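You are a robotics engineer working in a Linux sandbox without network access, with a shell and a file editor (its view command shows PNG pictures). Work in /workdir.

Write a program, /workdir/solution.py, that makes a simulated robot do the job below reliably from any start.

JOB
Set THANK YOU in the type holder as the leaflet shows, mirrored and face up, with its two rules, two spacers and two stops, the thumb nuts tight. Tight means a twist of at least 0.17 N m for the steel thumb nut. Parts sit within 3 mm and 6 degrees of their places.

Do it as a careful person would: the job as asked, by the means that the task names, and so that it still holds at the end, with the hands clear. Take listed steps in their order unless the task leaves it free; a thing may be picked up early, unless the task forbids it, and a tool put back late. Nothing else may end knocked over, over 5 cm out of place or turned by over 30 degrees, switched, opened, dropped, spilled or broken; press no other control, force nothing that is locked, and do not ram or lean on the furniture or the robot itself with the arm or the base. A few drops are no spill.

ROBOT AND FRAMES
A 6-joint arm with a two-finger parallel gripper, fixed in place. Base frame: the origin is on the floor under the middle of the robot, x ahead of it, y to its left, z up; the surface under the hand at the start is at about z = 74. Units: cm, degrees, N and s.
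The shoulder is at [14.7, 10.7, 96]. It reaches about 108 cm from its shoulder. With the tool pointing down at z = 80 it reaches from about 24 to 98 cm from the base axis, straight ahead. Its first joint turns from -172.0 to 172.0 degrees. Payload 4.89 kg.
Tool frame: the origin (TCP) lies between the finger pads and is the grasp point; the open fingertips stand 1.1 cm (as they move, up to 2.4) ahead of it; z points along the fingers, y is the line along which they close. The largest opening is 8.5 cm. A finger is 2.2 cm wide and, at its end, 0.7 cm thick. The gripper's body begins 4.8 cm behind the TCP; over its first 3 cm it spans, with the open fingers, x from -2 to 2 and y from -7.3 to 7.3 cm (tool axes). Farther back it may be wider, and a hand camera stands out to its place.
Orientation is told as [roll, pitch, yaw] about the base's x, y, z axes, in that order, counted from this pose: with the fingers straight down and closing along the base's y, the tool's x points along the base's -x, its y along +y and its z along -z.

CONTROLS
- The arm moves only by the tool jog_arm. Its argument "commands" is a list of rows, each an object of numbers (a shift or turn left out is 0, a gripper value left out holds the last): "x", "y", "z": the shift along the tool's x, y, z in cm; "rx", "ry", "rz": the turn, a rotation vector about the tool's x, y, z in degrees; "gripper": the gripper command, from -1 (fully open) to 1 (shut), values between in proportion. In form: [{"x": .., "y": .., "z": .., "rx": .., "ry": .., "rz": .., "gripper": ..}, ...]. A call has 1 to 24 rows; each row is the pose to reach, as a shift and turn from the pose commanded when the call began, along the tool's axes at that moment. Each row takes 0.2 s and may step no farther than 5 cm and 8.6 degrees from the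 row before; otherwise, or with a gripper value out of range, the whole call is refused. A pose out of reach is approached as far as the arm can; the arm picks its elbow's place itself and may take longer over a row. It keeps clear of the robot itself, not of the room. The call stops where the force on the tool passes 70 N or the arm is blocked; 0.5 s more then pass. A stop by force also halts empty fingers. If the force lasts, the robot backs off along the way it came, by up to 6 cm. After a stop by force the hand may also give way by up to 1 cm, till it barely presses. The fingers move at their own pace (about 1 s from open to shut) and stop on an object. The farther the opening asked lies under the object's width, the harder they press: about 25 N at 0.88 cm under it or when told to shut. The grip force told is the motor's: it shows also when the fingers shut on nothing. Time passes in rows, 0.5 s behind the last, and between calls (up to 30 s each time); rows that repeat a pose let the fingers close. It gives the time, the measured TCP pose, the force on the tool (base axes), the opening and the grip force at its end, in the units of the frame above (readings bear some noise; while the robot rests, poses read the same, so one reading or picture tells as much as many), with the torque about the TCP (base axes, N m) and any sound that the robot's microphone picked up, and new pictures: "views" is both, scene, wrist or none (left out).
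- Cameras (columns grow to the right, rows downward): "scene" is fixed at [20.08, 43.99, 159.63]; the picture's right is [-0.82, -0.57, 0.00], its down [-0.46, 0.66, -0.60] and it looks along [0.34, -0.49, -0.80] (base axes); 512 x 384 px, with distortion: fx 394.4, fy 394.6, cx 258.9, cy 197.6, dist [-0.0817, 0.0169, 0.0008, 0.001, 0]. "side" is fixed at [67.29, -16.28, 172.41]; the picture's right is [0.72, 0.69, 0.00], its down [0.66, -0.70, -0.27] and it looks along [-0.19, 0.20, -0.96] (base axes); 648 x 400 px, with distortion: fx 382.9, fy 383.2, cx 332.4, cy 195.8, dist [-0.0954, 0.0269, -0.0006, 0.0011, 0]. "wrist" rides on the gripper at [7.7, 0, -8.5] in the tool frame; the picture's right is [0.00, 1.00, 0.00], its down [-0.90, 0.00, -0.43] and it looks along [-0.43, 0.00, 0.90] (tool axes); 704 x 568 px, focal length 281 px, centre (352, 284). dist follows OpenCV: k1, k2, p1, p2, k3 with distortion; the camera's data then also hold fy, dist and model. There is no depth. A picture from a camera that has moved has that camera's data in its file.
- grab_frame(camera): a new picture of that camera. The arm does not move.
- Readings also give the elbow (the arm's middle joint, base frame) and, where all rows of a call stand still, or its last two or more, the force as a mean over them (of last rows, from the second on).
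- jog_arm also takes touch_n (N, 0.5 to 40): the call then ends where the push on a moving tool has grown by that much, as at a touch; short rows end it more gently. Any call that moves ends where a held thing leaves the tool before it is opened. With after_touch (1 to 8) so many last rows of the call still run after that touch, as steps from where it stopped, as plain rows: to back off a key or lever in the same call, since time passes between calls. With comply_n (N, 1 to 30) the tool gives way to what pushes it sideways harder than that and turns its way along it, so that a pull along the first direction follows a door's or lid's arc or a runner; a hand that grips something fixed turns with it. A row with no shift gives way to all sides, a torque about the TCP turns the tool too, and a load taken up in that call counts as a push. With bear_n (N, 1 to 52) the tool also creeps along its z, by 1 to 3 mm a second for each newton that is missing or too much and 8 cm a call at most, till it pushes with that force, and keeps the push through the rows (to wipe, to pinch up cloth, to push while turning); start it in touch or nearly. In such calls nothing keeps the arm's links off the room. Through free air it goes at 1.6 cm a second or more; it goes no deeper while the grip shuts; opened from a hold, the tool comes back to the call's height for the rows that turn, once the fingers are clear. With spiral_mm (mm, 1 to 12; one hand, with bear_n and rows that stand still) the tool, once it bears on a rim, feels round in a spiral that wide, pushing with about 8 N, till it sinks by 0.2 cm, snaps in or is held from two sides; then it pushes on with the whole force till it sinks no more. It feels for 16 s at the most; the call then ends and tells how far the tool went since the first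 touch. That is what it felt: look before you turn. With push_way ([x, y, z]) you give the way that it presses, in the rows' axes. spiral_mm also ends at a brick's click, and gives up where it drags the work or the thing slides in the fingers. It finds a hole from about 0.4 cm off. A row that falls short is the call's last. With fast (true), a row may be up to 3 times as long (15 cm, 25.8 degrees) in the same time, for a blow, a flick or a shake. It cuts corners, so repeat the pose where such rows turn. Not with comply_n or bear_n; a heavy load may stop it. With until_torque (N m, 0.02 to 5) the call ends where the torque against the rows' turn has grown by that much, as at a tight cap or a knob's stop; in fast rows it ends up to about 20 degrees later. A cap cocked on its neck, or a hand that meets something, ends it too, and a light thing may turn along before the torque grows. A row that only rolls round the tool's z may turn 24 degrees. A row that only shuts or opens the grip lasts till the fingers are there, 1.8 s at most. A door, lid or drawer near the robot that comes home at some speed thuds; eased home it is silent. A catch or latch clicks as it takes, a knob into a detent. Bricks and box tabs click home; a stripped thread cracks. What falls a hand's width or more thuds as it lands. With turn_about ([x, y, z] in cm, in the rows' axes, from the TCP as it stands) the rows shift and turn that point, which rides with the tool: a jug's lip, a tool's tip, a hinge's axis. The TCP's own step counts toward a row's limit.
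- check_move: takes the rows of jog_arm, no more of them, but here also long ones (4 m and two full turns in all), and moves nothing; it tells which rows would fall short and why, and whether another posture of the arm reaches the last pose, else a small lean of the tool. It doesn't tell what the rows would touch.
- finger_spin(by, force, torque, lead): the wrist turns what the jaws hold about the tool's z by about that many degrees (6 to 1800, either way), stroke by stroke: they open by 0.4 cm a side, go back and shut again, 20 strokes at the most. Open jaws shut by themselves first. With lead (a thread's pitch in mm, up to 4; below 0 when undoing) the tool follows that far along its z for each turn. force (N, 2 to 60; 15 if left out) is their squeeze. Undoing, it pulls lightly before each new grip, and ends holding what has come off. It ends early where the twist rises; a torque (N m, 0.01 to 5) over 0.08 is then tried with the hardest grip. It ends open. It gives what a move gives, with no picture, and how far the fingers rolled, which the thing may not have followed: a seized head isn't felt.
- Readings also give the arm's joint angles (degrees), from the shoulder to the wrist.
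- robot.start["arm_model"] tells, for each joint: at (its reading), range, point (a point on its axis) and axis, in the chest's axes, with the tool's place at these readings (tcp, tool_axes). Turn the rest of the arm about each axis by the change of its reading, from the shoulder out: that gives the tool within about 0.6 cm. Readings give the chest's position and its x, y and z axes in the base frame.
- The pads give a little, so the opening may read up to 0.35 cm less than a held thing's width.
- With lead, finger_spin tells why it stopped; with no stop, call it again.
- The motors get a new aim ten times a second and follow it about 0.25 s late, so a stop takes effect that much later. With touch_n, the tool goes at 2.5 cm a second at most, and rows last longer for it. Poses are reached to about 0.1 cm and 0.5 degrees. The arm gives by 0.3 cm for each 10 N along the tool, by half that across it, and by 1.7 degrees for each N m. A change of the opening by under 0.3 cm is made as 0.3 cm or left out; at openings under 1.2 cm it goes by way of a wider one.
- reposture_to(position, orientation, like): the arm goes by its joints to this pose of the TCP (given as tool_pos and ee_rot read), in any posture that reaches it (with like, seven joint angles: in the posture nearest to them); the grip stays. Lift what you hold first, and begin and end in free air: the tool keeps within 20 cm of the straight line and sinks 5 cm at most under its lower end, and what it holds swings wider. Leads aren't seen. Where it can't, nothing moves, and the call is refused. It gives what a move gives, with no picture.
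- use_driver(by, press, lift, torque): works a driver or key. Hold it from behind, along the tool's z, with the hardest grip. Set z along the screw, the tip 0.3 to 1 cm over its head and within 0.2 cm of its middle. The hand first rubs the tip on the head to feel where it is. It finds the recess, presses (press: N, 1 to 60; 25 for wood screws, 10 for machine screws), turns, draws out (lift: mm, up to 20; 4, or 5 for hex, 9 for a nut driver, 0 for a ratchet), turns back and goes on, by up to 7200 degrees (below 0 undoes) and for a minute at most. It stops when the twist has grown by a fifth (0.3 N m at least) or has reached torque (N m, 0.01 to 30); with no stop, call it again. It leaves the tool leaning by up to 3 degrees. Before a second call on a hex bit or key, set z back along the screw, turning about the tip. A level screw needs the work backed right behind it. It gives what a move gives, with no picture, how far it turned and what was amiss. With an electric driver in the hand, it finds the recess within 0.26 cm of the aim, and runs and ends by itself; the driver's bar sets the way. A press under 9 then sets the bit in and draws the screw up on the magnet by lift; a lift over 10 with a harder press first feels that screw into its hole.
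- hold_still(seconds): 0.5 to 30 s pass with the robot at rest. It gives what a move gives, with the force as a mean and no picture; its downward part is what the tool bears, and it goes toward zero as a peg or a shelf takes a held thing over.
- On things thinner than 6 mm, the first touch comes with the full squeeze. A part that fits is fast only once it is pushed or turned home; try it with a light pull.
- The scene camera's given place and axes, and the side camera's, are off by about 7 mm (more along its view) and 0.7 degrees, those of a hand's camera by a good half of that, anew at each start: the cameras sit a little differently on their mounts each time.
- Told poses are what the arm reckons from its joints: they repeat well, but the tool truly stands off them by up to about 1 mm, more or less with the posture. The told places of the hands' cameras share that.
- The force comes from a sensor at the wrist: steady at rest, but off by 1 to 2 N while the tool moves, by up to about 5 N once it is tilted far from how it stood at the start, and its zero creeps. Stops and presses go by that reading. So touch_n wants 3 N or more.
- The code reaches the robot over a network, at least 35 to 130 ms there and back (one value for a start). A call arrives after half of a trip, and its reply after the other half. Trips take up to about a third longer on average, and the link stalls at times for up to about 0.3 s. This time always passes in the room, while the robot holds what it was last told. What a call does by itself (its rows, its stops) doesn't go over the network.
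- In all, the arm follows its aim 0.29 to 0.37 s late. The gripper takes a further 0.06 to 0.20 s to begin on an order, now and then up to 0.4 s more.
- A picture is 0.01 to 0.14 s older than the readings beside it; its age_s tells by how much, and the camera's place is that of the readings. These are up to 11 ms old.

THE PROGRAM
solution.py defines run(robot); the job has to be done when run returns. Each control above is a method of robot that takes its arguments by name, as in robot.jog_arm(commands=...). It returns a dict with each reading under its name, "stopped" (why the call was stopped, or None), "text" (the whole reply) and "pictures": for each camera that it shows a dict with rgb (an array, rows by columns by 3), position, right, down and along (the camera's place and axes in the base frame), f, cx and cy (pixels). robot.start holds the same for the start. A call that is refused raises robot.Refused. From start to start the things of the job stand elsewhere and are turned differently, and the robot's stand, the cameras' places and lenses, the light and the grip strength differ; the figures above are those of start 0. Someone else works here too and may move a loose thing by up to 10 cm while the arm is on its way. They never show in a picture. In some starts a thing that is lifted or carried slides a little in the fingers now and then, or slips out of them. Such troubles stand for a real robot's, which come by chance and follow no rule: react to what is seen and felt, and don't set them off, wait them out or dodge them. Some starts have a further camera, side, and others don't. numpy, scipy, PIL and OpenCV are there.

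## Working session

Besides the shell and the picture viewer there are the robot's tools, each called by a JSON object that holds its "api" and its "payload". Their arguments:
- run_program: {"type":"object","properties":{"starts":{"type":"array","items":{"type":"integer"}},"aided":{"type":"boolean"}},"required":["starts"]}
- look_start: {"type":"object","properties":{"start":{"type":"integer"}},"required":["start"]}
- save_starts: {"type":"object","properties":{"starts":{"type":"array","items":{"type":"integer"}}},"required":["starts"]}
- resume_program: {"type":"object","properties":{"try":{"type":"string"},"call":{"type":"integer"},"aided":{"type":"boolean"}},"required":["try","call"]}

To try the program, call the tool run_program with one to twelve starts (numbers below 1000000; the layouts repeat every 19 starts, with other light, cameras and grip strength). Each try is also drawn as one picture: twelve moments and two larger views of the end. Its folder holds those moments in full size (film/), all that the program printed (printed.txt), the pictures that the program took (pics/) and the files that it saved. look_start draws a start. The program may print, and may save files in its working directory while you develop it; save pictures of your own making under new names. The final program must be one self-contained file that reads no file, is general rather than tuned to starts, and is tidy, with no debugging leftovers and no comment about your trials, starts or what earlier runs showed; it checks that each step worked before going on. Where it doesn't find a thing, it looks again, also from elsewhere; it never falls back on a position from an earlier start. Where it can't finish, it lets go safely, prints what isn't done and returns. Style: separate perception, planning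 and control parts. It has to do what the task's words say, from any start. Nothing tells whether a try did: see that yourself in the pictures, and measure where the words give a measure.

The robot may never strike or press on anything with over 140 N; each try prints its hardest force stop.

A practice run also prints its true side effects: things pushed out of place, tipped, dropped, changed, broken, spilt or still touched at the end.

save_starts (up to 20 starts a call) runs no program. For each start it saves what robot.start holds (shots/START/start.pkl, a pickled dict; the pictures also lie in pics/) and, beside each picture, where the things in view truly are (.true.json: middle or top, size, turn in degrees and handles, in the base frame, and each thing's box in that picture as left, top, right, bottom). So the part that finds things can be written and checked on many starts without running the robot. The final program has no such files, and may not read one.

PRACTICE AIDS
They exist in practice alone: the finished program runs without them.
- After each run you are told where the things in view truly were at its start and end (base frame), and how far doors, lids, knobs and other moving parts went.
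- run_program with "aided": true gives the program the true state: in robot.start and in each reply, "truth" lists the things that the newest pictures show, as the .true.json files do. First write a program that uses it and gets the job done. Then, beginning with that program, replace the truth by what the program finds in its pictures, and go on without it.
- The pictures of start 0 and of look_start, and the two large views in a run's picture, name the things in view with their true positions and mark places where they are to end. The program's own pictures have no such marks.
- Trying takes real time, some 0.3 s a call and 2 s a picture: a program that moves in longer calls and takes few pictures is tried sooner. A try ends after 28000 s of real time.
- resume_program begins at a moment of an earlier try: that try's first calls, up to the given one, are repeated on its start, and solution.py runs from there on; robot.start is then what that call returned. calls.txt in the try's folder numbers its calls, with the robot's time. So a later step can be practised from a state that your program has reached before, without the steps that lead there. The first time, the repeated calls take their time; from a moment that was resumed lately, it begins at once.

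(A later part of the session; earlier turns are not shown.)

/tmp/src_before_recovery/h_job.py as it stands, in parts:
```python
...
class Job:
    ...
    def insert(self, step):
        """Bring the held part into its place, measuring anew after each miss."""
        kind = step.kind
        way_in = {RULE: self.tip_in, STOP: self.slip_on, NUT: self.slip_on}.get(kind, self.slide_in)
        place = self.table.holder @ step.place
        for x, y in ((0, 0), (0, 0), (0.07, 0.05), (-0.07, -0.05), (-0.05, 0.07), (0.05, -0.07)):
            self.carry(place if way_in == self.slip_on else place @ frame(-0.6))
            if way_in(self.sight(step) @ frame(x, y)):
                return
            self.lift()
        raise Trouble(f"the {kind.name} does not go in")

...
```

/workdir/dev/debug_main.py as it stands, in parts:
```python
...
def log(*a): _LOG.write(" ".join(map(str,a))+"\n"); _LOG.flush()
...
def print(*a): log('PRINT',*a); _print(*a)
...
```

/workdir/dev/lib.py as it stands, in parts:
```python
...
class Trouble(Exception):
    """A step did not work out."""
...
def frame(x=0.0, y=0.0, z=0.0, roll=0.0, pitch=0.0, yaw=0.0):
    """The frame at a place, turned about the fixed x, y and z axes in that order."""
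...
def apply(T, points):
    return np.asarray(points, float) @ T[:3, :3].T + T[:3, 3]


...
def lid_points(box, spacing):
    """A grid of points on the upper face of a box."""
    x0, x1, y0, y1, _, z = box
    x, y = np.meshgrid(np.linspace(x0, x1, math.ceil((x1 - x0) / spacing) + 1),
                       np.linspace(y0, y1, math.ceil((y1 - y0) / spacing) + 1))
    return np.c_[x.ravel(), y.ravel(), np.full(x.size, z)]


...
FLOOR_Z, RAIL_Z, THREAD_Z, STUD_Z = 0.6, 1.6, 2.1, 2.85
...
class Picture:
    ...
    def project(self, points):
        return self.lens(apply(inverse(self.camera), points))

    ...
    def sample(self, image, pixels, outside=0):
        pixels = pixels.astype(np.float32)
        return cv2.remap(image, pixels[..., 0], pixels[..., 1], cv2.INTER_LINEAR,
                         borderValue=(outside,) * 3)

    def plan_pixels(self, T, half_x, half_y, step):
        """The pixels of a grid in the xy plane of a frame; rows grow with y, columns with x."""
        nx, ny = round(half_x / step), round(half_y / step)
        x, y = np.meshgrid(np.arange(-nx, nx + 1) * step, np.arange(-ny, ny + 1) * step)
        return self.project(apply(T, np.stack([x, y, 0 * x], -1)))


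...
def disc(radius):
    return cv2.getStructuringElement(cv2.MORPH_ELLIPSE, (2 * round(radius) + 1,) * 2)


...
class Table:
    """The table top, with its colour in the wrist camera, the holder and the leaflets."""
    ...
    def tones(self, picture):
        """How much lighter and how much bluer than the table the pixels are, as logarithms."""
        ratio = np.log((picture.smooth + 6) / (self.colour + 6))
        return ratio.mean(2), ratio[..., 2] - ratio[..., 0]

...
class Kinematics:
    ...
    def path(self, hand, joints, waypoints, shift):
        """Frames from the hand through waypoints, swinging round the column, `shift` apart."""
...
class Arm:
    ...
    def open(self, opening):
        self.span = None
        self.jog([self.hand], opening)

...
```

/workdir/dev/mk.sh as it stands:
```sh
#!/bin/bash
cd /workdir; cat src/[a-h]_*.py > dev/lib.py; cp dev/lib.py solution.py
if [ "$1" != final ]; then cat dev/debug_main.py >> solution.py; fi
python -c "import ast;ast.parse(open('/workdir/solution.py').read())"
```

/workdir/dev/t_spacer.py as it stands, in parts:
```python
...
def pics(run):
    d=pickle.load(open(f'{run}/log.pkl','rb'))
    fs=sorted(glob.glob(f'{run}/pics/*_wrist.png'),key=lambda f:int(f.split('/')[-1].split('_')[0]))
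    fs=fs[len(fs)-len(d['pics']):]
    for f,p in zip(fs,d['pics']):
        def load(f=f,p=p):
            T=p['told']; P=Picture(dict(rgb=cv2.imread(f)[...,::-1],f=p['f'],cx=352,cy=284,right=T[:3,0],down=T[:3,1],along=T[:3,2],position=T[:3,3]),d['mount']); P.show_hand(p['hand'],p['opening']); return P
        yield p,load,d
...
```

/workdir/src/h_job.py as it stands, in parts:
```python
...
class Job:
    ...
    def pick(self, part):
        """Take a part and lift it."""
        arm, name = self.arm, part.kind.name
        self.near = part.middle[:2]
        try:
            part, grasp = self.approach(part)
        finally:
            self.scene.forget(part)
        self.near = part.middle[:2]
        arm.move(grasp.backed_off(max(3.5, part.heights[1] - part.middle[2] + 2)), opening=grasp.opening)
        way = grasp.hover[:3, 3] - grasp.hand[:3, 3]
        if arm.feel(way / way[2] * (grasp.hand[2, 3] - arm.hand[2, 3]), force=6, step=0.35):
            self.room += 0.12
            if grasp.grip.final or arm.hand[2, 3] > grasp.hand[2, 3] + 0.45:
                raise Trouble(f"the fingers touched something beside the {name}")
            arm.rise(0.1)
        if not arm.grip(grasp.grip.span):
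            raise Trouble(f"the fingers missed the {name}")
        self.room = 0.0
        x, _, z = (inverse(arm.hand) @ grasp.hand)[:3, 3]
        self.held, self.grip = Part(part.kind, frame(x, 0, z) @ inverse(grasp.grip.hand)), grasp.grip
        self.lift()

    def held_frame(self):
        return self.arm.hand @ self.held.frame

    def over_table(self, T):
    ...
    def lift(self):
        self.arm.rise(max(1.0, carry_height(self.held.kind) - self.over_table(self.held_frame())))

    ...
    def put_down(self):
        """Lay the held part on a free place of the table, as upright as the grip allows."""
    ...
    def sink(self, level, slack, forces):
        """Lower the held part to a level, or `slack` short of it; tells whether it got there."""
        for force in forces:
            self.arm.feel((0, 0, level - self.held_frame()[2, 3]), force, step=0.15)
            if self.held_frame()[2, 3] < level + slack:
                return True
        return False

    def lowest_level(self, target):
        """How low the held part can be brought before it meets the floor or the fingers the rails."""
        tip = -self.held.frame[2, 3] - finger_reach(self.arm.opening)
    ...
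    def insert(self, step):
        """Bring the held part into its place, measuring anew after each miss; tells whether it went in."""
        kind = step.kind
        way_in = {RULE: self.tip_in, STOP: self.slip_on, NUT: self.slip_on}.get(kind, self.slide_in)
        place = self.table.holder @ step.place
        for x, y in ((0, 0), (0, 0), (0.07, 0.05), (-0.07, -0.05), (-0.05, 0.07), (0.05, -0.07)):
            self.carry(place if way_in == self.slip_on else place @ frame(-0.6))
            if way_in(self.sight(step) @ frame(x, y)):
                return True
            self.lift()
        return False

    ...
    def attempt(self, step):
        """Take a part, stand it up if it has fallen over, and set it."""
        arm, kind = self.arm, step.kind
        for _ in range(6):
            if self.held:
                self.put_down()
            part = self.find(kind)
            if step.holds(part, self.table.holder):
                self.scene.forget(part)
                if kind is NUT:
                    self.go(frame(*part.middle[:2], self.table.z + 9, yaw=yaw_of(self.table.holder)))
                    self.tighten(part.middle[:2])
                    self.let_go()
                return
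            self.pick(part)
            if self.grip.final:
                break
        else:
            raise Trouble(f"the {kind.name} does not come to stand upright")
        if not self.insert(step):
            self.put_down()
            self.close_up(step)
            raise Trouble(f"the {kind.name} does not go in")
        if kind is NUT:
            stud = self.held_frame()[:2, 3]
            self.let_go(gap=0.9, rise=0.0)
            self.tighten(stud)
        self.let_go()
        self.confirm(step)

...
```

```bash
cd /workdir; grep -n -A32 "SHOVED H" runs/027_start7/log.txt | cut -c1-170 | sed 's/  */ /g'; grep -n -B4 -A2 "close_up" runs/027_start7/log.txt | cut -c1-170 | sed 's/  */ /g'; awk 'length>110' src/*.py | wc -l;  awk 'length>100' src/*.py | wc -l
```

```text
50:SHOVED H on the first line's side
51-STEP A on the first line's side
52- plan_grasp A q0.88 r33 [ 47.859 -8.269 73.971 0. -0. -176.239] -> hand [ 48. -8.3 77.5 0. -0. -176.2] c0.0 span 2.54 final True open 4.2
53- look #19 t=98
54- plan_grasp A q0.90 r23 [ 47.869 -8.301 73.971 0. -0. -175.846] -> hand [ 48. -8.3 77.5 0. -0. -175.8] c0.0 span 2.54 final True open 4.2
55- feel [-0. -0. -3.51] 6 -> False H[ -8.318 -14.013 3.569 -0.3 -0.2 -85.838] F[-0.6, 0.0, 0.2]
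56- grip True 2.54 2.52 25.8
57- SLIP from P[ -8.324 -14.178 0.001 -0.3 -0.2 -85.838] to P[ -8.348 -14.202 4.23 -0.2 -0.1 -85.838] t 103.6 104.8 stopped in row 4: the held thing lef
58-PRINT A on the first line's side: the part slipped out of the fingers
59- look #20 t=113
60- search A q0.92 insp False [ -7.928 -14.143 1.17 ]
61- plan_grasp A q0.92 r23 [ 47.891 -8.67 73.971 0. -0. -171.42 ] -> hand [ 48. -8.6 77.5 0. -0. -171.4] c0.0 span 2.54 final True open 4.2
62- look #21 t=120
63- plan_grasp A q0.90 r23 [ 47.899 -8.677 73.971 0. -0. -170.916] -> hand [ 48. -8.7 77.5 0. -0. -170.9] c0.0 span 2.54 final True open 4.2
64- feel [-0. -0. -3.46] 6 -> False H[ -7.958 -14.004 3.529 0.2 0.4 -81.238] F[0.1, -0.1, 0.1]
65- grip True 2.54 2.52 25.9
66- look #22 t=130
67- measure_held q0.93 [ 0.101 0.047 0. -0. 0.003 -0. ]
68- measure_holder [ 0.013 -0.009 -0.006 0. -0. -0.01 ]
69- aim [-0.034 0.041 0.436 -0. -0.397 -0.028]
70- feel [ 0. 0. -1.69] 3.5 -> True P[-5.548 2.323 2.25 -0.3 -0.197 -0.138] F[-0.1, 0.0, -1.0]
71- feel [ 0. 0. -1.56] 5 -> True P[-5.468 2.279 2.181 -0.2 -0.197 -0.138] F[-0.1, 0.1, 0.5]
72- feel [ 0. 0. -1.49] 7 -> True P[-5.488 2.28 2.181 -0.2 -0.197 -0.038] F[0.2, 0.4, 0.5]
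73- slide_in False P[-5.488 2.28 2.181 -0.2 -0.197 -0.038]
74- look #23 t=138
75- measure_held q0.97 [ 0.175 0.049 0.339 -0. -8.798 0.001]
76-PRINT A on the first line's side: the A has turned in the fingers
77- feel [ 0. 0. -5.02] 4 -> True P[ 7.524 -3.916 -0.057 -0.297 0.004 45.008] F[0.0, -0.5, 0.6]
78- put_down H[ 7.619 -3.944 12.169 -0.3 8.8 44.962]
79- look #24 t=151
80- search A q0.88 insp False [ 7.518 -3.941 1.17 ]
81- plan_grasp A q0.88 r23 [ 58.103 -24.109 73.971 0. -0. -45.235] -> hand [ 58. -24. 77.5 0. -0. -45.2] c0.0 span 2.54 final True open 4.2
82- look #25 t=154
279- feel [ 0. 0. -5.41] 4 -> True P[-24.529 -4.02 0.048 0.003 0.462 0.287] F[0.0, 0.2, 1.1]
280- put_down H[-22.641 -4.084 12.169 0. 3.9 0.162]
281- feel [ 0 0 -4] 4 -> False H[-13.107 2.28 4.209 0. -0. -0.138] F[0.5, 0.1, 0.0]
282- feel [ 0. -2.2 0. ] 6 -> True H[-11.117 2.279 4.219 0. -0. -0.138] F[0.6, 1.5, 0.1]
283: close_up None H[-11.557 2.289 10.279 0. -0. -0.138]
284-PRINT stop on the first line's side: the stop does not go in
285- look #61 t=531
--
355- feel [ 0. 0. -5.4] 4 -> True P[-24.577 -4.012 -0.016 0.2 0.122 0.257] F[0.8, 0.0, 0.0]
356- put_down H[-22.781 -4.064 11.999 0.2 0.1 0.262]
357- feel [ 0 0 -4] 4 -> False H[-13.14 -2.3 4.209 -0.3 0.1 -0.138] F[0.6, -0.1, 0.3]
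358- feel [ 0. -2.2 0. ] 6 -> False H[-11.1 -2.351 4.219 -0.3 0.3 -0.038] F[0.8, 4.3, 0.4]
359: close_up None H[-11.46 -2.351 10.249 -0.3 0.1 -0.138]
360-PRINT stop on the second line's side: the stop does not go in
361- look #72 t=670
13
80
```

```bash
cd /workdir; sed -n '82,105p' runs/027_start7/log.txt | cut -c1-170 | sed 's/  */ /g'; awk 'length>110 {print FILENAME": "FNR": "length}' src/*.py
```

```text
 look #25 t=154
 plan_grasp A q0.78 r23 [ 58.088 -24.146 73.971 0. -0. -44.863] -> hand [ 58. -24. 77.5 0. -0. -44.9] c0.0 span 2.54 final True open 4.2
 feel [-0. -0. -3.46] 6 -> False H[ 7.399 -4.014 3.489 0.2 -0.1 45.062] F[0.0, -0.2, 0.3]
 grip True 2.54 2.52 25.3
 look #26 t=164
 measure_held q0.88 [-0.02 0.061 0. -0. 0.004 0. ]
 measure_holder [ 0.029 -0.002 -0.005 0. -0. 0.004]
 aim [-0.034 0.038 0.005 -0. 0.104 -0.042]
 feel [ 0. 0. -1.26] 3.5 -> False P[-5.452 2.325 0.7 -0. 0.104 -0.038] F[-0.3, -0.3, -0.7]
 feel [ 0. -0.87 0.04] 4 -> True P[-4.902 2.305 0.69 -0. 0.104 -0.038] F[-0.2, 0.9, -0.7]
 slide_in True P[-4.902 2.305 0.69 -0. 0.104 -0.038]
 look #27 t=172
 measure_holder [ 0.011 -0.018 -0.03 0. -0. -0.008]
 seen_in_place True (array([-0.023, 0.02 , -0. , 0.001, 0. , 0.255]), 0.79)
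STEP N on the first line's side
 plan_grasp N q0.85 r24 [42.485 -8.002 73.971 0. -0. 48.539] -> hand [ 42.6 -7.9 77.5 0. -0. -131.5] c0.0 span 2.54 final True open 4.2
 look #28 t=175
 plan_grasp N q0.86 r23 [42.49 -7.973 73.971 0. -0. 48.953] -> hand [ 42.6 -7.8 77.5 0. -0. -131. ] c0.0 span 2.54 final True open 4.2
 feel [-0. -0. -3.52] 6 -> False H[ -8.711 -19.413 3.549 -0.1 -0.1 -41.138] F[-0.2, -0.1, 0.4]
 grip True 2.54 2.52 25.9
 look #29 t=185
 measure_held q0.98 [ 0.061 0.064 -0. -0. 0.001 0.002]
 measure_holder [ 0.034 -0.015 -0.01 0. -0. 0.012]
 aim [ 0.038 -0.053 0.01 -0.3 0.101 -0.349]
src/b_models.py: 178: 111
src/b_models.py: 202: 116
src/d_finding.py: 257: 111
src/d_finding.py: 300: 112
src/d_finding.py: 356: 117
src/d_finding.py: 358: 117
src/d_finding.py: 389: 113
src/d_finding.py: 445: 116
src/f_planning.py: 83: 114
src/f_planning.py: 105: 111
src/f_planning.py: 189: 112
src/f_planning.py: 261: 113
src/f_planning.py: 270: 111
```

```bash
cd /workdir; python - <<'E'
def sub(path, old, new):
    s=open(path).read(); assert s.count(old)==1,(path,old,s.count(old)); open(path,'w').write(s.replace(old,new))
J='src/h_job.py'
sub(J,'''measuring anew after each miss; tells whether it went in."""''','''measuring anew after each miss."""''')
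sub(J,"""                return True
            self.lift()
        return False

    def close_up""","""                return
            self.lift()
        raise Trouble(f"the {kind.name} does not go in")

    def close_up""")
sub(J,"""        if not self.insert(step):
            self.put_down()
            self.close_up(step)
            raise Trouble(f"the {kind.name} does not go in")
""","""        try:
            self.insert(step)
        except Trouble:
            if arm.span:  # still held, so a part that stands out of line may be in the way
                self.put_down()
                self.close_up(step)
            raise
""")
E
python -m black --version; python -m autopep8 --version; python -m yapf --version; python --version
awk 'length>100 {print FILENAME":"FNR":"$0}' src/*.py; ls shots | head -30; python - <<'E'
import pickle,glob,numpy as np,math
for r in sorted(glob.glob('/workdir/runs/02[16]_start*/log.pkl')):
    d=pickle.load(open(r,'rb')); H=d['H']; print(r.split('/')[-2], np.round(H[:3,3],1), round(math.degrees(math.atan2(H[1,0],H[0,0])),1), len(d['leaflets']))
E
```

```text
Python 3.13.15
src/b_models.py:18:        """Add a straight edge; `lighter` points to its lighter side and is as long as that is sure."""
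src/b_models.py:67:            for axis, side, a, b in itertools.product(range(3), (-1, 1), (-0.55, 0, 0.55), (-0.55, 0.55)):
src/b_models.py:178:    shape = Shape([body], spacing=0.15 if length < 5 else (0.35, 0.07, 0.2)).top(body, inside=-0.4).sides(body)
src/b_models.py:200:    shape = Shape([centred_box(size, size, height, COLLAR), centred_box(1.4, 1.4, height)], spacing=0.1)
src/b_models.py:202:    shape.circle(0, 0, COLLAR, NUT_RADIUS - 0.03).circle(0, 0, 0, COLLAR_RADIUS).circle(0, 0, 0.02, BORE, inside=-1)
src/b_models.py:207:           for name, length in zip("THANKYOUEL", (1.75, 2.04, 2.2, 2.12, 1.9, 1.96, 2.28, 1.81, 1.69, 1.6))}
src/b_models.py:248:        return box_distance(points, centred_box(self.kind.length, self.kind.width, 9, -9)).min() < -0.35
src/b_models.py:253:        if self.kind is earlier.kind and distance(self.frame, earlier.frame) < 0.3 and abs(turn) < 3:
src/b_models.py:261:HAND_BODY = PALM + [(-6, 6, -6, 6, 14, 30), (-10.2, -4.0, -2.5, 2.5, 7.2, 12.5)]  # with wrist and camera
src/c_vision.py:116:    profile = sum(picture.sample(picture.smooth, lines + k * along[:, None]) for k in (-1, 0, 1)) / 3
src/c_vision.py:142:                ((s.picture.lens(apply(s.place(values), s.shape.points[index])) - at) * across).sum(1)
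src/d_finding.py:28:        cv2.fillPoly(canvas, [np.int32(np.round(np.array(p) / self.FINE)) + 300 for p in polygons], 1)
src/d_finding.py:140:    brass = (blue < -0.2) | (light < -0.6) | ((light > cv2.blur(light, (31, 31)) + 0.3) & (blue < 0.05))
src/d_finding.py:192:    result = fit([lying(picture, kind.shape, T, hidden)], (0, 0, 0), (1, 1, 8), coarse + (4, 3, 2, 1.5))
src/d_finding.py:221:        return picture.hidden | picture.cover(self.table.fixtures + [p.solid for p in parts], margin)
src/d_finding.py:231:            if away < 25 and np.abs(part.frame[:2, 3] - centre).max() < half - part.kind.length / 2 - 1:
src/d_finding.py:257:        self.loose = [other for other in self.loose if other.kind is not part.kind or not other.overlaps(part)]
src/d_finding.py:300:    grid = np.stack(np.meshgrid(centre[0] + across, centre[1] + across, table.z + np.arange(0.4, 11, step)), -1)
src/d_finding.py:315:        self.visible = np.array([shape.visible_from(middle + 20 * way)[::every] for way in VIEW_DIRECTIONS])
src/d_finding.py:325:            turn, place = (to_camera[:3, :3] @ turns).transpose(0, 2, 1), apply(to_camera, places)[:, None]
src/d_finding.py:345:        turns = (Rotation.from_rotvec(np.c_[lean, random.uniform(-np.pi, np.pi, starts)]).as_matrix()
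src/d_finding.py:352:            scores = self.score(turns.reshape(-1, 3, 3), places.reshape(-1, 3)).reshape(len(turns), -1)
src/d_finding.py:356:            steps = random.normal(size=(tries, len(order), 6)) * size * (random.random((tries, len(order), 6)) < 0.5)
src/d_finding.py:358:            nudge = steps[..., 3:].reshape(-1, 3) / np.hypot(self.corners[0], np.roll(self.corners[0], 1))[[2, 0, 1]]
src/d_finding.py:361:            places = self.above_table(turns.reshape(-1, 3, 3), places.reshape(-1, 3)).reshape(places.shape)
src/d_finding.py:373:    sightings = [Sighting(p, kind.shape, lambda x, p=p: inverse(p.camera) @ moved(x), screens=screens)
src/d_finding.py:382:    return np.linalg.norm(step[:3, 3]) < 0.5 and max(tilt_of(step), abs(wrap(yaw_of(step), kind.period))) < 12
src/d_finding.py:388:    seeds = np.r_[suspects(evidence, table, centre, 3.5 + kind.length / 3), [(*centre, table.z + 4)]]
src/d_finding.py:389:    turns = [turn for turn in QUARTER_TURNS if np.abs(np.abs(turn[:3, :3]) @ kind.half - kind.half).max() < 0.45]
src/d_finding.py:405:    covered = picture.sample(np.float32((table.bare(picture) | scene.mask(picture, [])) == 0), pixels) > 0.5
src/d_finding.py:406:    vast = cv2.dilate(cv2.morphologyEx(np.uint8(covered), cv2.MORPH_OPEN, disc(3.5 / step)), disc(1 / step))
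src/d_finding.py:408:    metal = cv2.morphologyEx(cv2.morphologyEx(metal, cv2.MORPH_CLOSE, disc(2)), cv2.MORPH_OPEN, disc(2))
src/d_finding.py:423:    sighting = Sighting(picture, HOLDER, lambda x: to_camera @ holder @ frame(*x[:3], yaw=x[3]), hidden)
src/d_finding.py:432:    sighting = Sighting(picture, kind.shape, lambda x: seen @ frame(*x) @ inverse(top), hidden, screens)
src/d_finding.py:434:    return Part(kind, T @ top @ frame(*result.x) @ inverse(top), result.support * (result.count > 20))
src/d_finding.py:445:        return max((measure_part(picture, kind, T, spread, hidden) for T in guesses), key=lambda part: part.quality)
src/e_kinematics.py:33:        turns = Rotation.from_rotvec(self.axes * np.radians(joints - self.home)[:, None]).as_matrix()
src/e_kinematics.py:61:            step = np.degrees(np.linalg.solve(slopes.T @ slopes + 0.5 * np.eye(6), slopes.T @ error))
src/e_kinematics.py:69:        return np.r_[self.radius(place), self.bearing(place), place[2:5], rough + wrap(place[5] - rough)]
src/f_planning.py:12:        return f"{self.kind.name} on the {'first' if self.place[1, 3] > 0 else 'second'} line's side"
src/f_planning.py:32:                          (NUT, STUD_X, LINE_Y, FLOOR_Z + STOP_FLAT), (RULE, SLOT_X / 2, RULE_Y, FLOOR_Z)):
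src/f_planning.py:83:    return [Grip(frame(x, 0, tip + finger_reach(kind.width), yaw=turn), kind.width, min(rank, 1), np.eye(4), True)
src/f_planning.py:92:    lines = [np.linspace(-h, h, round(2 * h / 0.15) + 1) if i != axis else [0.0] for i, h in enumerate(half)]
src/f_planning.py:95:    solid = [np.min([box_distance(end, box) for box in kind.shape.boxes], axis=0) < 0.02 for end in ends]
src/f_planning.py:103:    rests = [frame(z=np.abs(turn[2, :3]) @ kind.half) @ turn @ inverse(kind.middle) for turn in faces]
src/f_planning.py:105:    shifts = np.array([frame(x, 0, z) for x in np.arange(-0.7, 0.8, 0.35) for z in np.arange(-0.9, 0.7, 0.15)])
src/f_planning.py:123:            cost = costs[:, i].min() + 8 * max(0.0, 1.1 - bite[i]) + abs(shifts[i, 0, 3]) + abs(along) / 2
src/f_planning.py:158:            + [apply(p.frame, p.kind.shape.surface) for p in scene.loose + scene.set if p is not without])
src/f_planning.py:189:        hands = np.array([part.frame @ frame(yaw=turn) for turn in turns]) @ np.array([[g.hand] for g in grips])
src/f_planning.py:205:            cost = grip.cost + 4 * (1 - hand[2, 2]) + abs(wrap(yaw_of(hand) - yaw_of(hand_now))) / 360
src/f_planning.py:219:        """Whether the arm reaches some frames with its wrist well off the table and the leaflets."""
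src/f_planning.py:231:        """For a part that is hemmed in: the shut fingers on its top, and a new shift into the open."""
src/f_planning.py:241:        shift = min(shifts, key=lambda shift: (sum(math.dist(shift, other) < 2.8 for other in failed),
src/f_planning.py:245:            if self._clearance(hand, hand_boxes(0), points) > 0.1 and self.reaches(hand, raised(hand, 6)):
src/f_planning.py:252:        places = [self.table.middle @ frame(x, y) for x in range(-36, 37, 4) for y in range(-32, 5, 4)]
src/f_planning.py:253:        for place in sorted(places, key=lambda T: distance(T, hand_now) + distance(T, self.table.middle)):
src/f_planning.py:261:                if (self._clearance(hand, hand_boxes(5.0), points) > 1.0 and self.reaches(hand, raised(hand, 12))
src/f_planning.py:270:            grasp.grip.final or flips_needed(part.kind, grasp.grip.rest) < flips_needed(part.kind, part.frame))
src/f_planning.py:298:                         lambda T: self._clearance(T, hand_boxes(FULL_OPENING), self.leaflets) > 1.5)
src/g_arm.py:93:        return torque if "torque asked for" in self.stopped else float(told.group(1)) if told else 0.0
src/h_job.py:8:CALIBRATION_VIEWS = ((-3, 0, 20, 0, 0), (0, 1, 24, 90, 20), (3, 0, 20, 180, 0), (0, -7, 18, 90, -18))
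src/h_job.py:21:        self.held = self.grip = None    # the part in the fingers, in the hand's frame, and how it is held
src/h_job.py:22:        self.near = None                # where the part in work has left the fingers, or should have been
src/h_job.py:24:        self.glimpsed = []              # where the part in work has been taken to stand, from one picture
src/h_job.py:32:        pictures = {name: data for name, data in self.robot.start["pictures"].items() if name != "wrist"}
src/h_job.py:42:                pictures = {name: self.robot.grab_frame(camera=name)["pictures"][name] for name in pictures}
src/h_job.py:48:        self.arm.move(viewpoint(self.arm.kinematics, eye, yaw_of(holder) + turn, pitch), opening=FULL_OPENING)
src/h_job.py:111:            fresh = [part for part in new if not any(part.overlaps(other) for other in self.glimpsed)]
src/h_job.py:116:            places = [part.middle[:2] for part in new] + unexplained(picture, scene, kind, 0.8 * height)
src/h_job.py:193:        arm.move(grasp.backed_off(max(3.5, part.heights[1] - part.middle[2] + 2)), opening=grasp.opening)
src/h_job.py:204:        self.held, self.grip = Part(part.kind, frame(x, 0, z) @ inverse(grasp.grip.hand)), grasp.grip
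src/h_job.py:219:        self.go(raised(T, carry_height(self.held.kind) - self.over_table(T)) @ inverse(self.held.frame))
src/h_job.py:232:        for place in itertools.islice(self.planner.free_places(self.held, self.grip.rest, arm.hand), 0, 5, 2):
src/h_job.py:265:        """How low the held part can be brought before it meets the floor or the fingers the rails."""
src/h_job.py:270:        """Slide the held part along the holder, at a level, till it meets the wall or its neighbour."""
src/h_job.py:280:        self.arm.aim(raised(target @ frame(-0.6), RAIL_Z - FLOOR_Z + 0.35) @ inverse(self.held.frame), 0.07)
src/h_job.py:324:        """Push the parts that stand in a step's channel up to the end wall, with the shut fingers."""
src/h_job.py:357:        seen = measure_part(picture, step.kind, place, (0.3, 0.2, 0.01, 0.1, 0.1, 2), picture.hidden,
src/h_job.py:378:                    self.go(frame(*part.middle[:2], self.table.z + 9, yaw=yaw_of(self.table.holder)))
0
1
10
11
12
13
14
15
16
17
18
2
3
4
5
6
7
8
9
021_start19 [62.  -6.6 74. ] -90.0 2
021_start20 [62.  -6.7 74. ] -90.0 2
021_start21 [ 76.9 -31.6  73.9] -89.9 2
021_start22 [61.9 -1.6 74. ] -89.9 2
021_start23 [72.  -1.7 73.9] -90.1 0
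021_start24 [67.  -1.6 74. ] -90.0 2
021_start25 [ 72.  -16.6  73.9] -90.0 2
021_start26 [ 62.  -16.6  73.9] -89.9 2
021_start27 [ 72.  -16.6  73.9] -90.0 2
021_start28 [61.9 -6.6 74. ] -90.0 2
026_start10 [62.  -6.6 73.9] -90.0 2
026_start11 [72.  -1.6 74. ] -90.0 2
026_start12 [67.  -1.5 74. ] -89.9 2
026_start13 [72.  -1.6 73.9] -90.0 2
026_start14 [ 67.  -16.6  74. ] -90.0 2
026_start15 [48.5 67.4 74. ] -45.0 2
026_start16 [67.   3.4 74. ] -90.0 2
026_start17 [ 60.3 -41.5  74. ] -135.0 2
python3.13: No module named black
python3.13: No module named autopep8
python3.13: No module named yapf
```

```bash
cd /workdir; ls shots/4/pics; python - <<'E'
import cv2,glob,numpy as np,pickle
ims=[]
for f in ['shots/4/pics/000_scene.png','shots/3/pics/000_scene.png']:
    g=glob.glob(f) or glob.glob(f.replace('000_scene','*scene'))
    ims.append(cv2.resize(cv2.imread(g[0]),(768,576)))
cv2.imwrite('/tmp/v.png',np.hstack(ims))
for r in sorted(glob.glob('/workdir/runs/0[12]*_start*/log.pkl')):
    d=pickle.load(open(r,'rb'))
    if len(d.get('leaflets',[0,0]))!=2: print(r,len(d['leaflets']))
E
```

```text
000_scene.json
000_scene.png
000_scene.true.json
000_side.json
000_side.png
000_side.true.json
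000_wrist.json
000_wrist.png
000_wrist.true.json
/workdir/runs/021_start23/log.pkl 0
```

View /tmp/v.png

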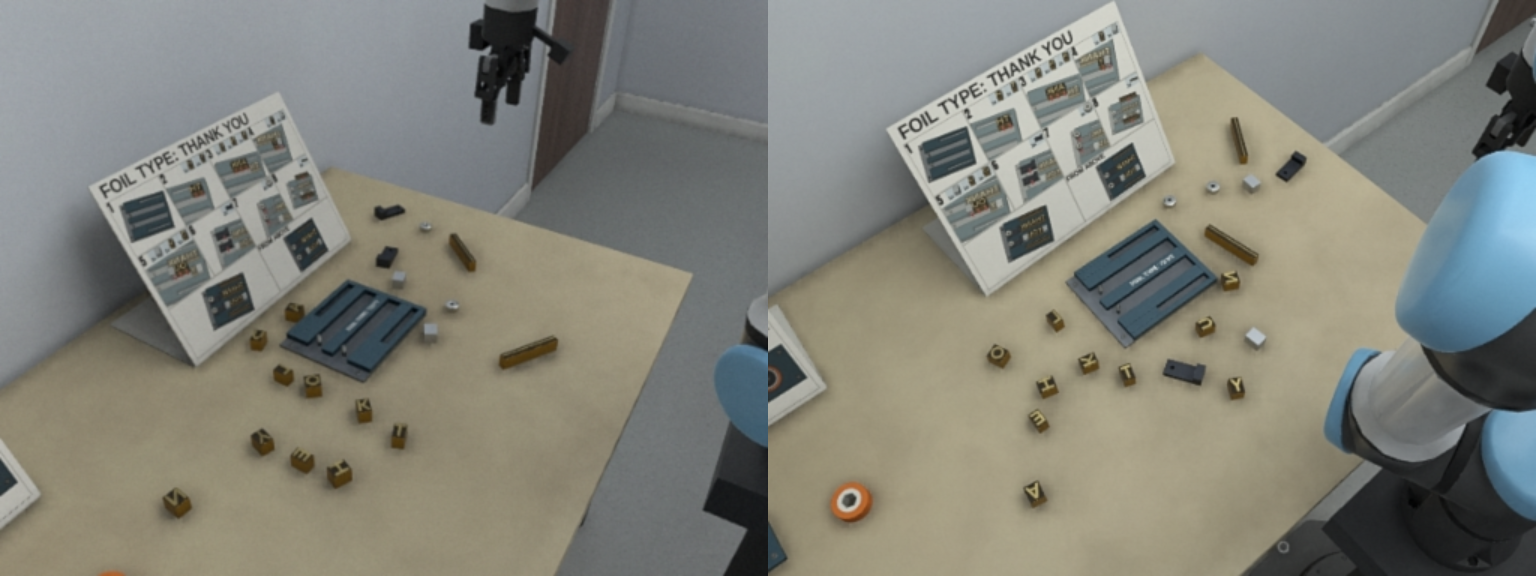

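```bash
cd /workdir; bash dev/mk.sh; cat dev/r; sed -n 1,30p dev/t_spacer.py; ls runs/021_start23 | head
```

```text
#!/bin/bash
# run python from stdin inside dev/
export OMP_NUM_THREADS=1; cd /workdir/dev; cat > _tmp.py; python _tmp.py "$@"
import pickle,glob,cv2,json,sys,numpy as np
from lib import *
def pics(run):
    d=pickle.load(open(f'{run}/log.pkl','rb'))
    fs=sorted(glob.glob(f'{run}/pics/*_wrist.png'),key=lambda f:int(f.split('/')[-1].split('_')[0]))
    fs=fs[len(fs)-len(d['pics']):]
    for f,p in zip(fs,d['pics']):
        def load(f=f,p=p):
            T=p['told']; P=Picture(dict(rgb=cv2.imread(f)[...,::-1],f=p['f'],cx=352,cy=284,right=T[:3,0],down=T[:3,1],along=T[:3,2],position=T[:3,3]),d['mount']); P.show_hand(p['hand'],p['opening']); return P
        yield p,load,d
if __name__=='__main__':
  for run in sorted(glob.glob('/workdir/runs/02[16]_*')):
    out=[]
    for p,load,d in pics(run):
        if p['held'] and p['held'][0]=='spacer':
            P=load(); T=measure_held(P,SPACER,p['held'][1]).frame
            hidden=P.cover([(finger_boxes(P.opening),P.hand)],0)
            seen=inverse(P.camera)@T
            s=Sighting(P,SPACER.shape,lambda x: seen@frame(x[0],x[1],x[2],yaw=x[5])@np.diag([1+x[3]/1.98,1,1+x[4]/1.95,1]),hidden)
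            r=fit([s],np.zeros(6),(0.1,0.1,0.02,0.1,0.1,0.3),(2,1.5,1.5))
            out.append('%d: L%+.3f h%+.3f z%+.3f'%(p['tag'],r.x[3],r.x[4],r.x[2]))
    print(run[-11:],' | '.join(out))
calls.txt
film
film.png
log.pkl
log.txt
pics
printed.txt
solution.py
```

```bash
cd /workdir; cat > dev/t_leaf.py <<'E'
from t_spacer import *
def strip_maps(run):
    L=list(pics(run)); d=L[0][2]
    P=[l() for p,l,_ in L[:13]]
    table=Table(d['H'],P[0])
    step, half_x, half_y, strip = 0.25, 64, 9, table.middle @ frame(0, 19)
    bare = seen = 0
    for picture in P:
        pixels = picture.plan_pixels(strip, half_x, half_y, step)
        bare += picture.sample(np.float32(cv2.erode(table.bare(picture), disc(2))), pixels)
        seen += picture.sample(np.float32(picture.hidden == 0), pixels)
    return P,table,bare,seen,strip
E
dev/r <<'E'
from t_leaf import *
rows=[]
for run in ['/workdir/runs/021_start23','/workdir/runs/021_start22']:
    P,table,bare,seen,strip=strip_maps(run)
    print(table.colour)
    solid = cv2.morphologyEx(np.uint8((seen > 0.5) & (bare < 0.5)), cv2.MORPH_CLOSE, disc(2))
    op=cv2.morphologyEx(solid, cv2.MORPH_OPEN, np.ones((17, 17)))
    im=np.vstack([np.dstack([np.clip(bare*60,0,255)]*3)[::-1],np.dstack([solid*255,op*255,op*255])[::-1]]).astype(np.uint8)
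    rows.append(cv2.resize(im,None,fx=2.75,fy=2.75,interpolation=0)[:,:1408])
    if run.endswith('23'):
        p=P[9]; b=p.rgb.copy(); b[table.bare(p)>0]=(0,255,0)
        rows.append(np.hstack([p.rgb,b])[...,::-1])
cv2.imwrite('/tmp/v.png',np.vstack(rows))
E
```

```text
[137.63179 137.56921 126.94133]
[147.3424  141.94083 124.97571]
```

View /tmp/v.png

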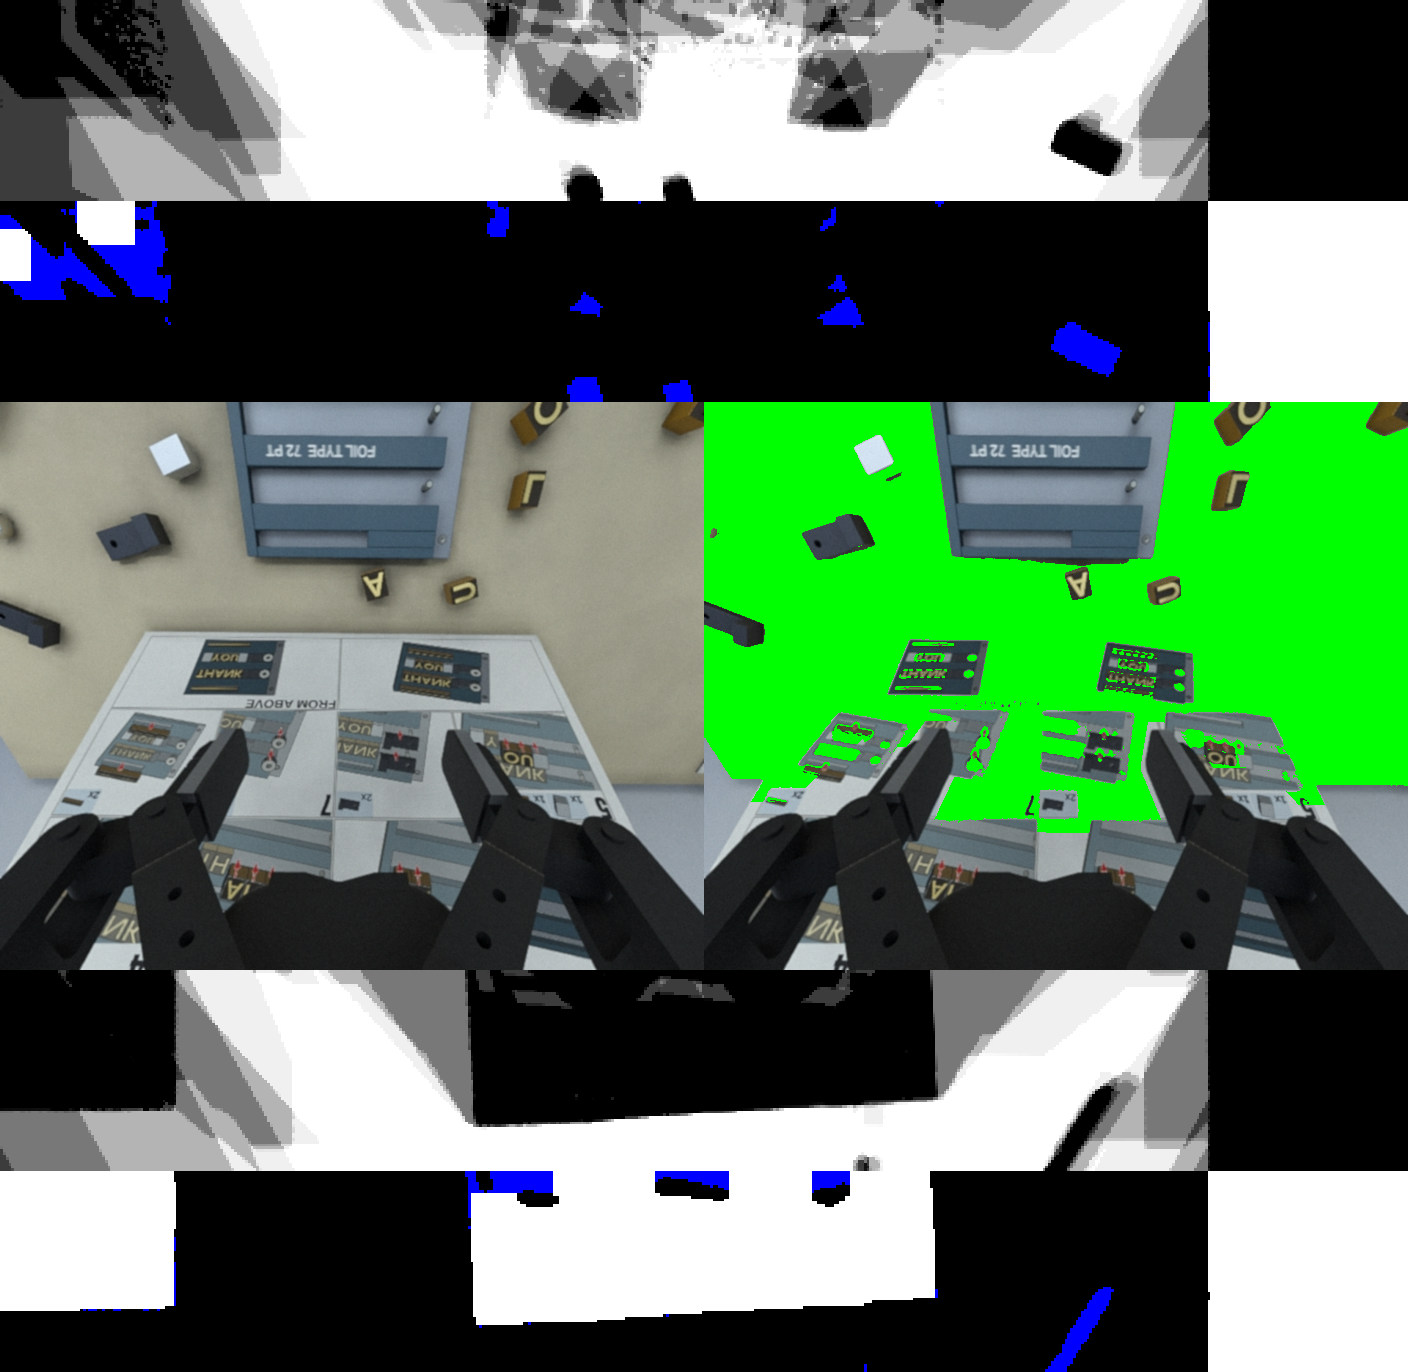

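```bash
cd /workdir; dev/r <<'E'
from t_leaf import *
import re,os
seen=set()
for r in sorted(glob.glob('/workdir/runs/0*_start*/log.pkl'))[::-1]:
    run=os.path.dirname(r); n=int(run.split('start')[-1])
    if n in seen: continue
    try:
        L=list(pics(run)); d=L[0][2]
        if len(L)<13 or L[0][0]['tag']!=0: continue
        p=L[0][1]()
    except Exception as e: continue
    seen.add(n)
    t=Table(d['H'],p); light,blue=t.tones(p)
    def at(img,pts): return np.median(p.sample(img,p.project(apply(d['H'],pts))[None])[0])
    rail=np.r_[lid_points((-15,-1,4,5.2,0,RAIL_Z),0.5),lid_points((-15,-1,-5.2,-4,0,RAIL_Z),0.5)]
    floor=np.r_[lid_points((-13,-2,2,2.6,0,FLOOR_Z),0.3),lid_points((-13,-2,-2.6,-2,0,FLOOR_Z),0.3)]
    paper=lid_points((-8.5-3,-8.5+3,19.5,20,0,3),0.5)
    bare=t.bare(p)>0
    print(n,run[-12:],np.round(t.colour),'rail b%.2f l%.2f floor b%.2f l%.2f paper b%.2f l%.2f'%(at(blue,rail),at(light,rail),at(blue,floor),at(light,floor),at(blue,paper),at(light,paper)),'table blue pct',np.round(np.percentile(blue[bare],[1,5,95,99]),3))
E
```

```text
7 s/027_start7 [146. 128. 102.] rail b0.60 l-0.51 floor b0.33 l-0.17 paper b0.18 l-0.86 table blue pct [-0.039 -0.022  0.022  0.079]
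3 s/027_start3 [155. 140. 116.] rail b0.53 l-0.46 floor b0.30 l-0.04 paper b0.16 l0.18 table blue pct [-0.059 -0.044  0.008  0.114]
17 /026_start17 [106. 100.  84.] rail b0.60 l-0.50 floor b0.33 l-0.16 paper b0.18 l0.15 table blue pct [-0.042 -0.029  0.019  0.063]
16 /026_start16 [151. 132. 107.] rail b0.59 l-0.49 floor b0.32 l-0.15 paper b0.17 l0.19 table blue pct [-0.037 -0.026  0.014  0.076]
15 /026_start15 [144. 137. 119.] rail b0.56 l-0.47 floor b0.31 l-0.12 paper b0.29 l-0.86 table blue pct [-0.047 -0.034  0.012  0.09 ]
14 /026_start14 [133. 125. 106.] rail b0.59 l-0.50 floor b0.32 l-0.18 paper b0.17 l0.25 table blue pct [-0.039 -0.029  0.015  0.058]
13 /026_start13 [128. 122. 105.] rail b0.59 l-0.47 floor b0.32 l-0.11 paper b0.16 l0.23 table blue pct [-0.05  -0.038  0.01   0.086]
12 /026_start12 [144. 138. 118.] rail b0.57 l-0.49 floor b0.31 l-0.13 paper b0.16 l0.18 table blue pct [-0.047 -0.034  0.011  0.084]
11 /026_start11 [130. 124. 107.] rail b0.58 l-0.45 floor b0.31 l-0.08 paper b0.16 l0.22 table blue pct [-0.047 -0.037  0.008  0.078]
10 /026_start10 [132. 121. 107.] rail b0.58 l-0.47 floor b0.31 l-0.13 paper b0.16 l0.20 table blue pct [-0.053 -0.041  0.003  0.103]
28 /021_start28 [139. 138. 124.] rail b0.58 l-0.49 floor b0.32 l-0.14 paper b0.17 l0.15 table blue pct [-0.035 -0.026  0.012  0.078]
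27 /021_start27 [136. 134. 117.] rail b0.59 l-0.49 floor b0.32 l-0.11 paper b0.17 l0.20 table blue pct [-0.043 -0.029  0.017  0.079]
26 /021_start26 [151. 133. 106.] rail b0.59 l-0.51 floor b0.32 l-0.15 paper b0.18 l-0.80 table blue pct [-0.055 -0.031  0.022  0.086]
25 /021_start25 [138. 130. 106.] rail b0.60 l-0.52 floor b0.33 l-0.15 paper b0.19 l0.17 table blue pct [-0.031 -0.021  0.033  0.064]
24 /021_start24 [143. 132. 113.] rail b0.57 l-0.49 floor b0.31 l-0.11 paper b0.17 l0.21 table blue pct [-0.043 -0.034  0.008  0.084]
23 /021_start23 [138. 138. 127.] rail b0.52 l-0.44 floor b0.27 l-0.03 paper b0.13 l0.21 table blue pct [-0.071 -0.058  0.124  0.131]
22 /021_start22 [147. 142. 125.] rail b0.59 l-0.49 floor b0.32 l-0.16 paper b0.16 l0.23 table blue pct [-0.042 -0.023  0.011  0.055]
21 /021_start21 [132. 129. 109.] rail b0.60 l-0.50 floor b0.32 l-0.16 paper b0.17 l0.20 table blue pct [-0.04  -0.029  0.016  0.087]
20 /021_start20 [125. 116.  95.] rail b0.61 l-0.50 floor b0.33 l-0.19 paper b0.18 l0.23 table blue pct [-0.038 -0.027  0.018  0.067]
19 /021_start19 [133. 137. 129.] rail b0.59 l-0.51 floor b0.31 l-0.15 paper b0.16 l0.18 table blue pct [-0.048 -0.03   0.015  0.131]
6 s/019_start6 [140. 128. 108.] rail b0.56 l-0.50 floor b0.32 l-0.10 paper b0.17 l0.16 table blue pct [-0.046 -0.034  0.015  0.086]
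2 s/019_start2 [166. 153. 129.] rail b0.58 l-0.49 floor b0.32 l-0.17 paper b0.17 l0.28 table blue pct [-0.045 -0.028  0.022  0.077]
1 s/019_start1 [143. 141. 126.] rail b0.59 l-0.49 floor b0.32 l-0.16 paper b0.16 l0.20 table blue pct [-0.045 -0.03   0.009  0.097]
9 s/018_start9 [135. 127. 115.] rail b0.58 l-0.48 floor b0.32 l-0.12 paper b0.16 l0.20 table blue pct [-0.042 -0.032  0.011  0.088]
5 s/012_start5 [115. 106.  95.] rail b0.57 l-0.47 floor b0.31 l-0.09 paper b0.16 l0.16 table blue pct [-0.048 -0.04   0.005  0.098]
4 s/012_start4 [142. 132. 112.] rail b0.58 l-0.47 floor b0.32 l-0.14 paper b0.17 l0.25 table blue pct [-0.04  -0.032  0.008  0.098]
0 s/011_start0 [155. 140. 116.] rail b0.60 l-0.51 floor b0.32 l-0.17 paper b0.17 l0.18 table blue pct [-0.046 -0.026  0.019  0.038]
```

```bash
cd /workdir; dev/r <<'E'
from t_leaf import *
rows=[]
for run in ['021_start23','027_start3','021_start19']:
    L=list(pics('/workdir/runs/'+run)); d=L[0][2]
    P=[l() for p,l,_ in L[:13]]
    t=Table(d['H'],P[0]); row=[]
    for i in (0,5,8,9):
        light,blue=t.tones(P[i])
        row.append(cv2.resize(cv2.applyColorMap(np.uint8(np.clip((blue+0.15)/0.4*255,0,255)),cv2.COLORMAP_JET),None,fx=.55,fy=.55))
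    rows.append(np.hstack(row))
    print(run,[round(float(np.median(t.tones(p)[1][(np.abs(t.tones(p)[1])<0.09)&(t.bare(p)>0)])),3) for p in P])
cv2.imwrite('/tmp/v.png',np.vstack(rows))
E
```

```text
021_start23 [-0.039, -0.03, -0.036, -0.034, -0.043, -0.036, -0.036, -0.039, -0.037, -0.039, -0.036, -0.038, -0.035]
027_start3 [-0.021, -0.017, -0.02, -0.025, -0.028, -0.017, -0.021, -0.026, -0.024, -0.022, -0.02, -0.021, -0.015]
021_start19 [-0.01, -0.004, -0.007, -0.008, -0.015, -0.008, -0.008, -0.011, -0.011, -0.011, -0.009, -0.011, -0.008]
```

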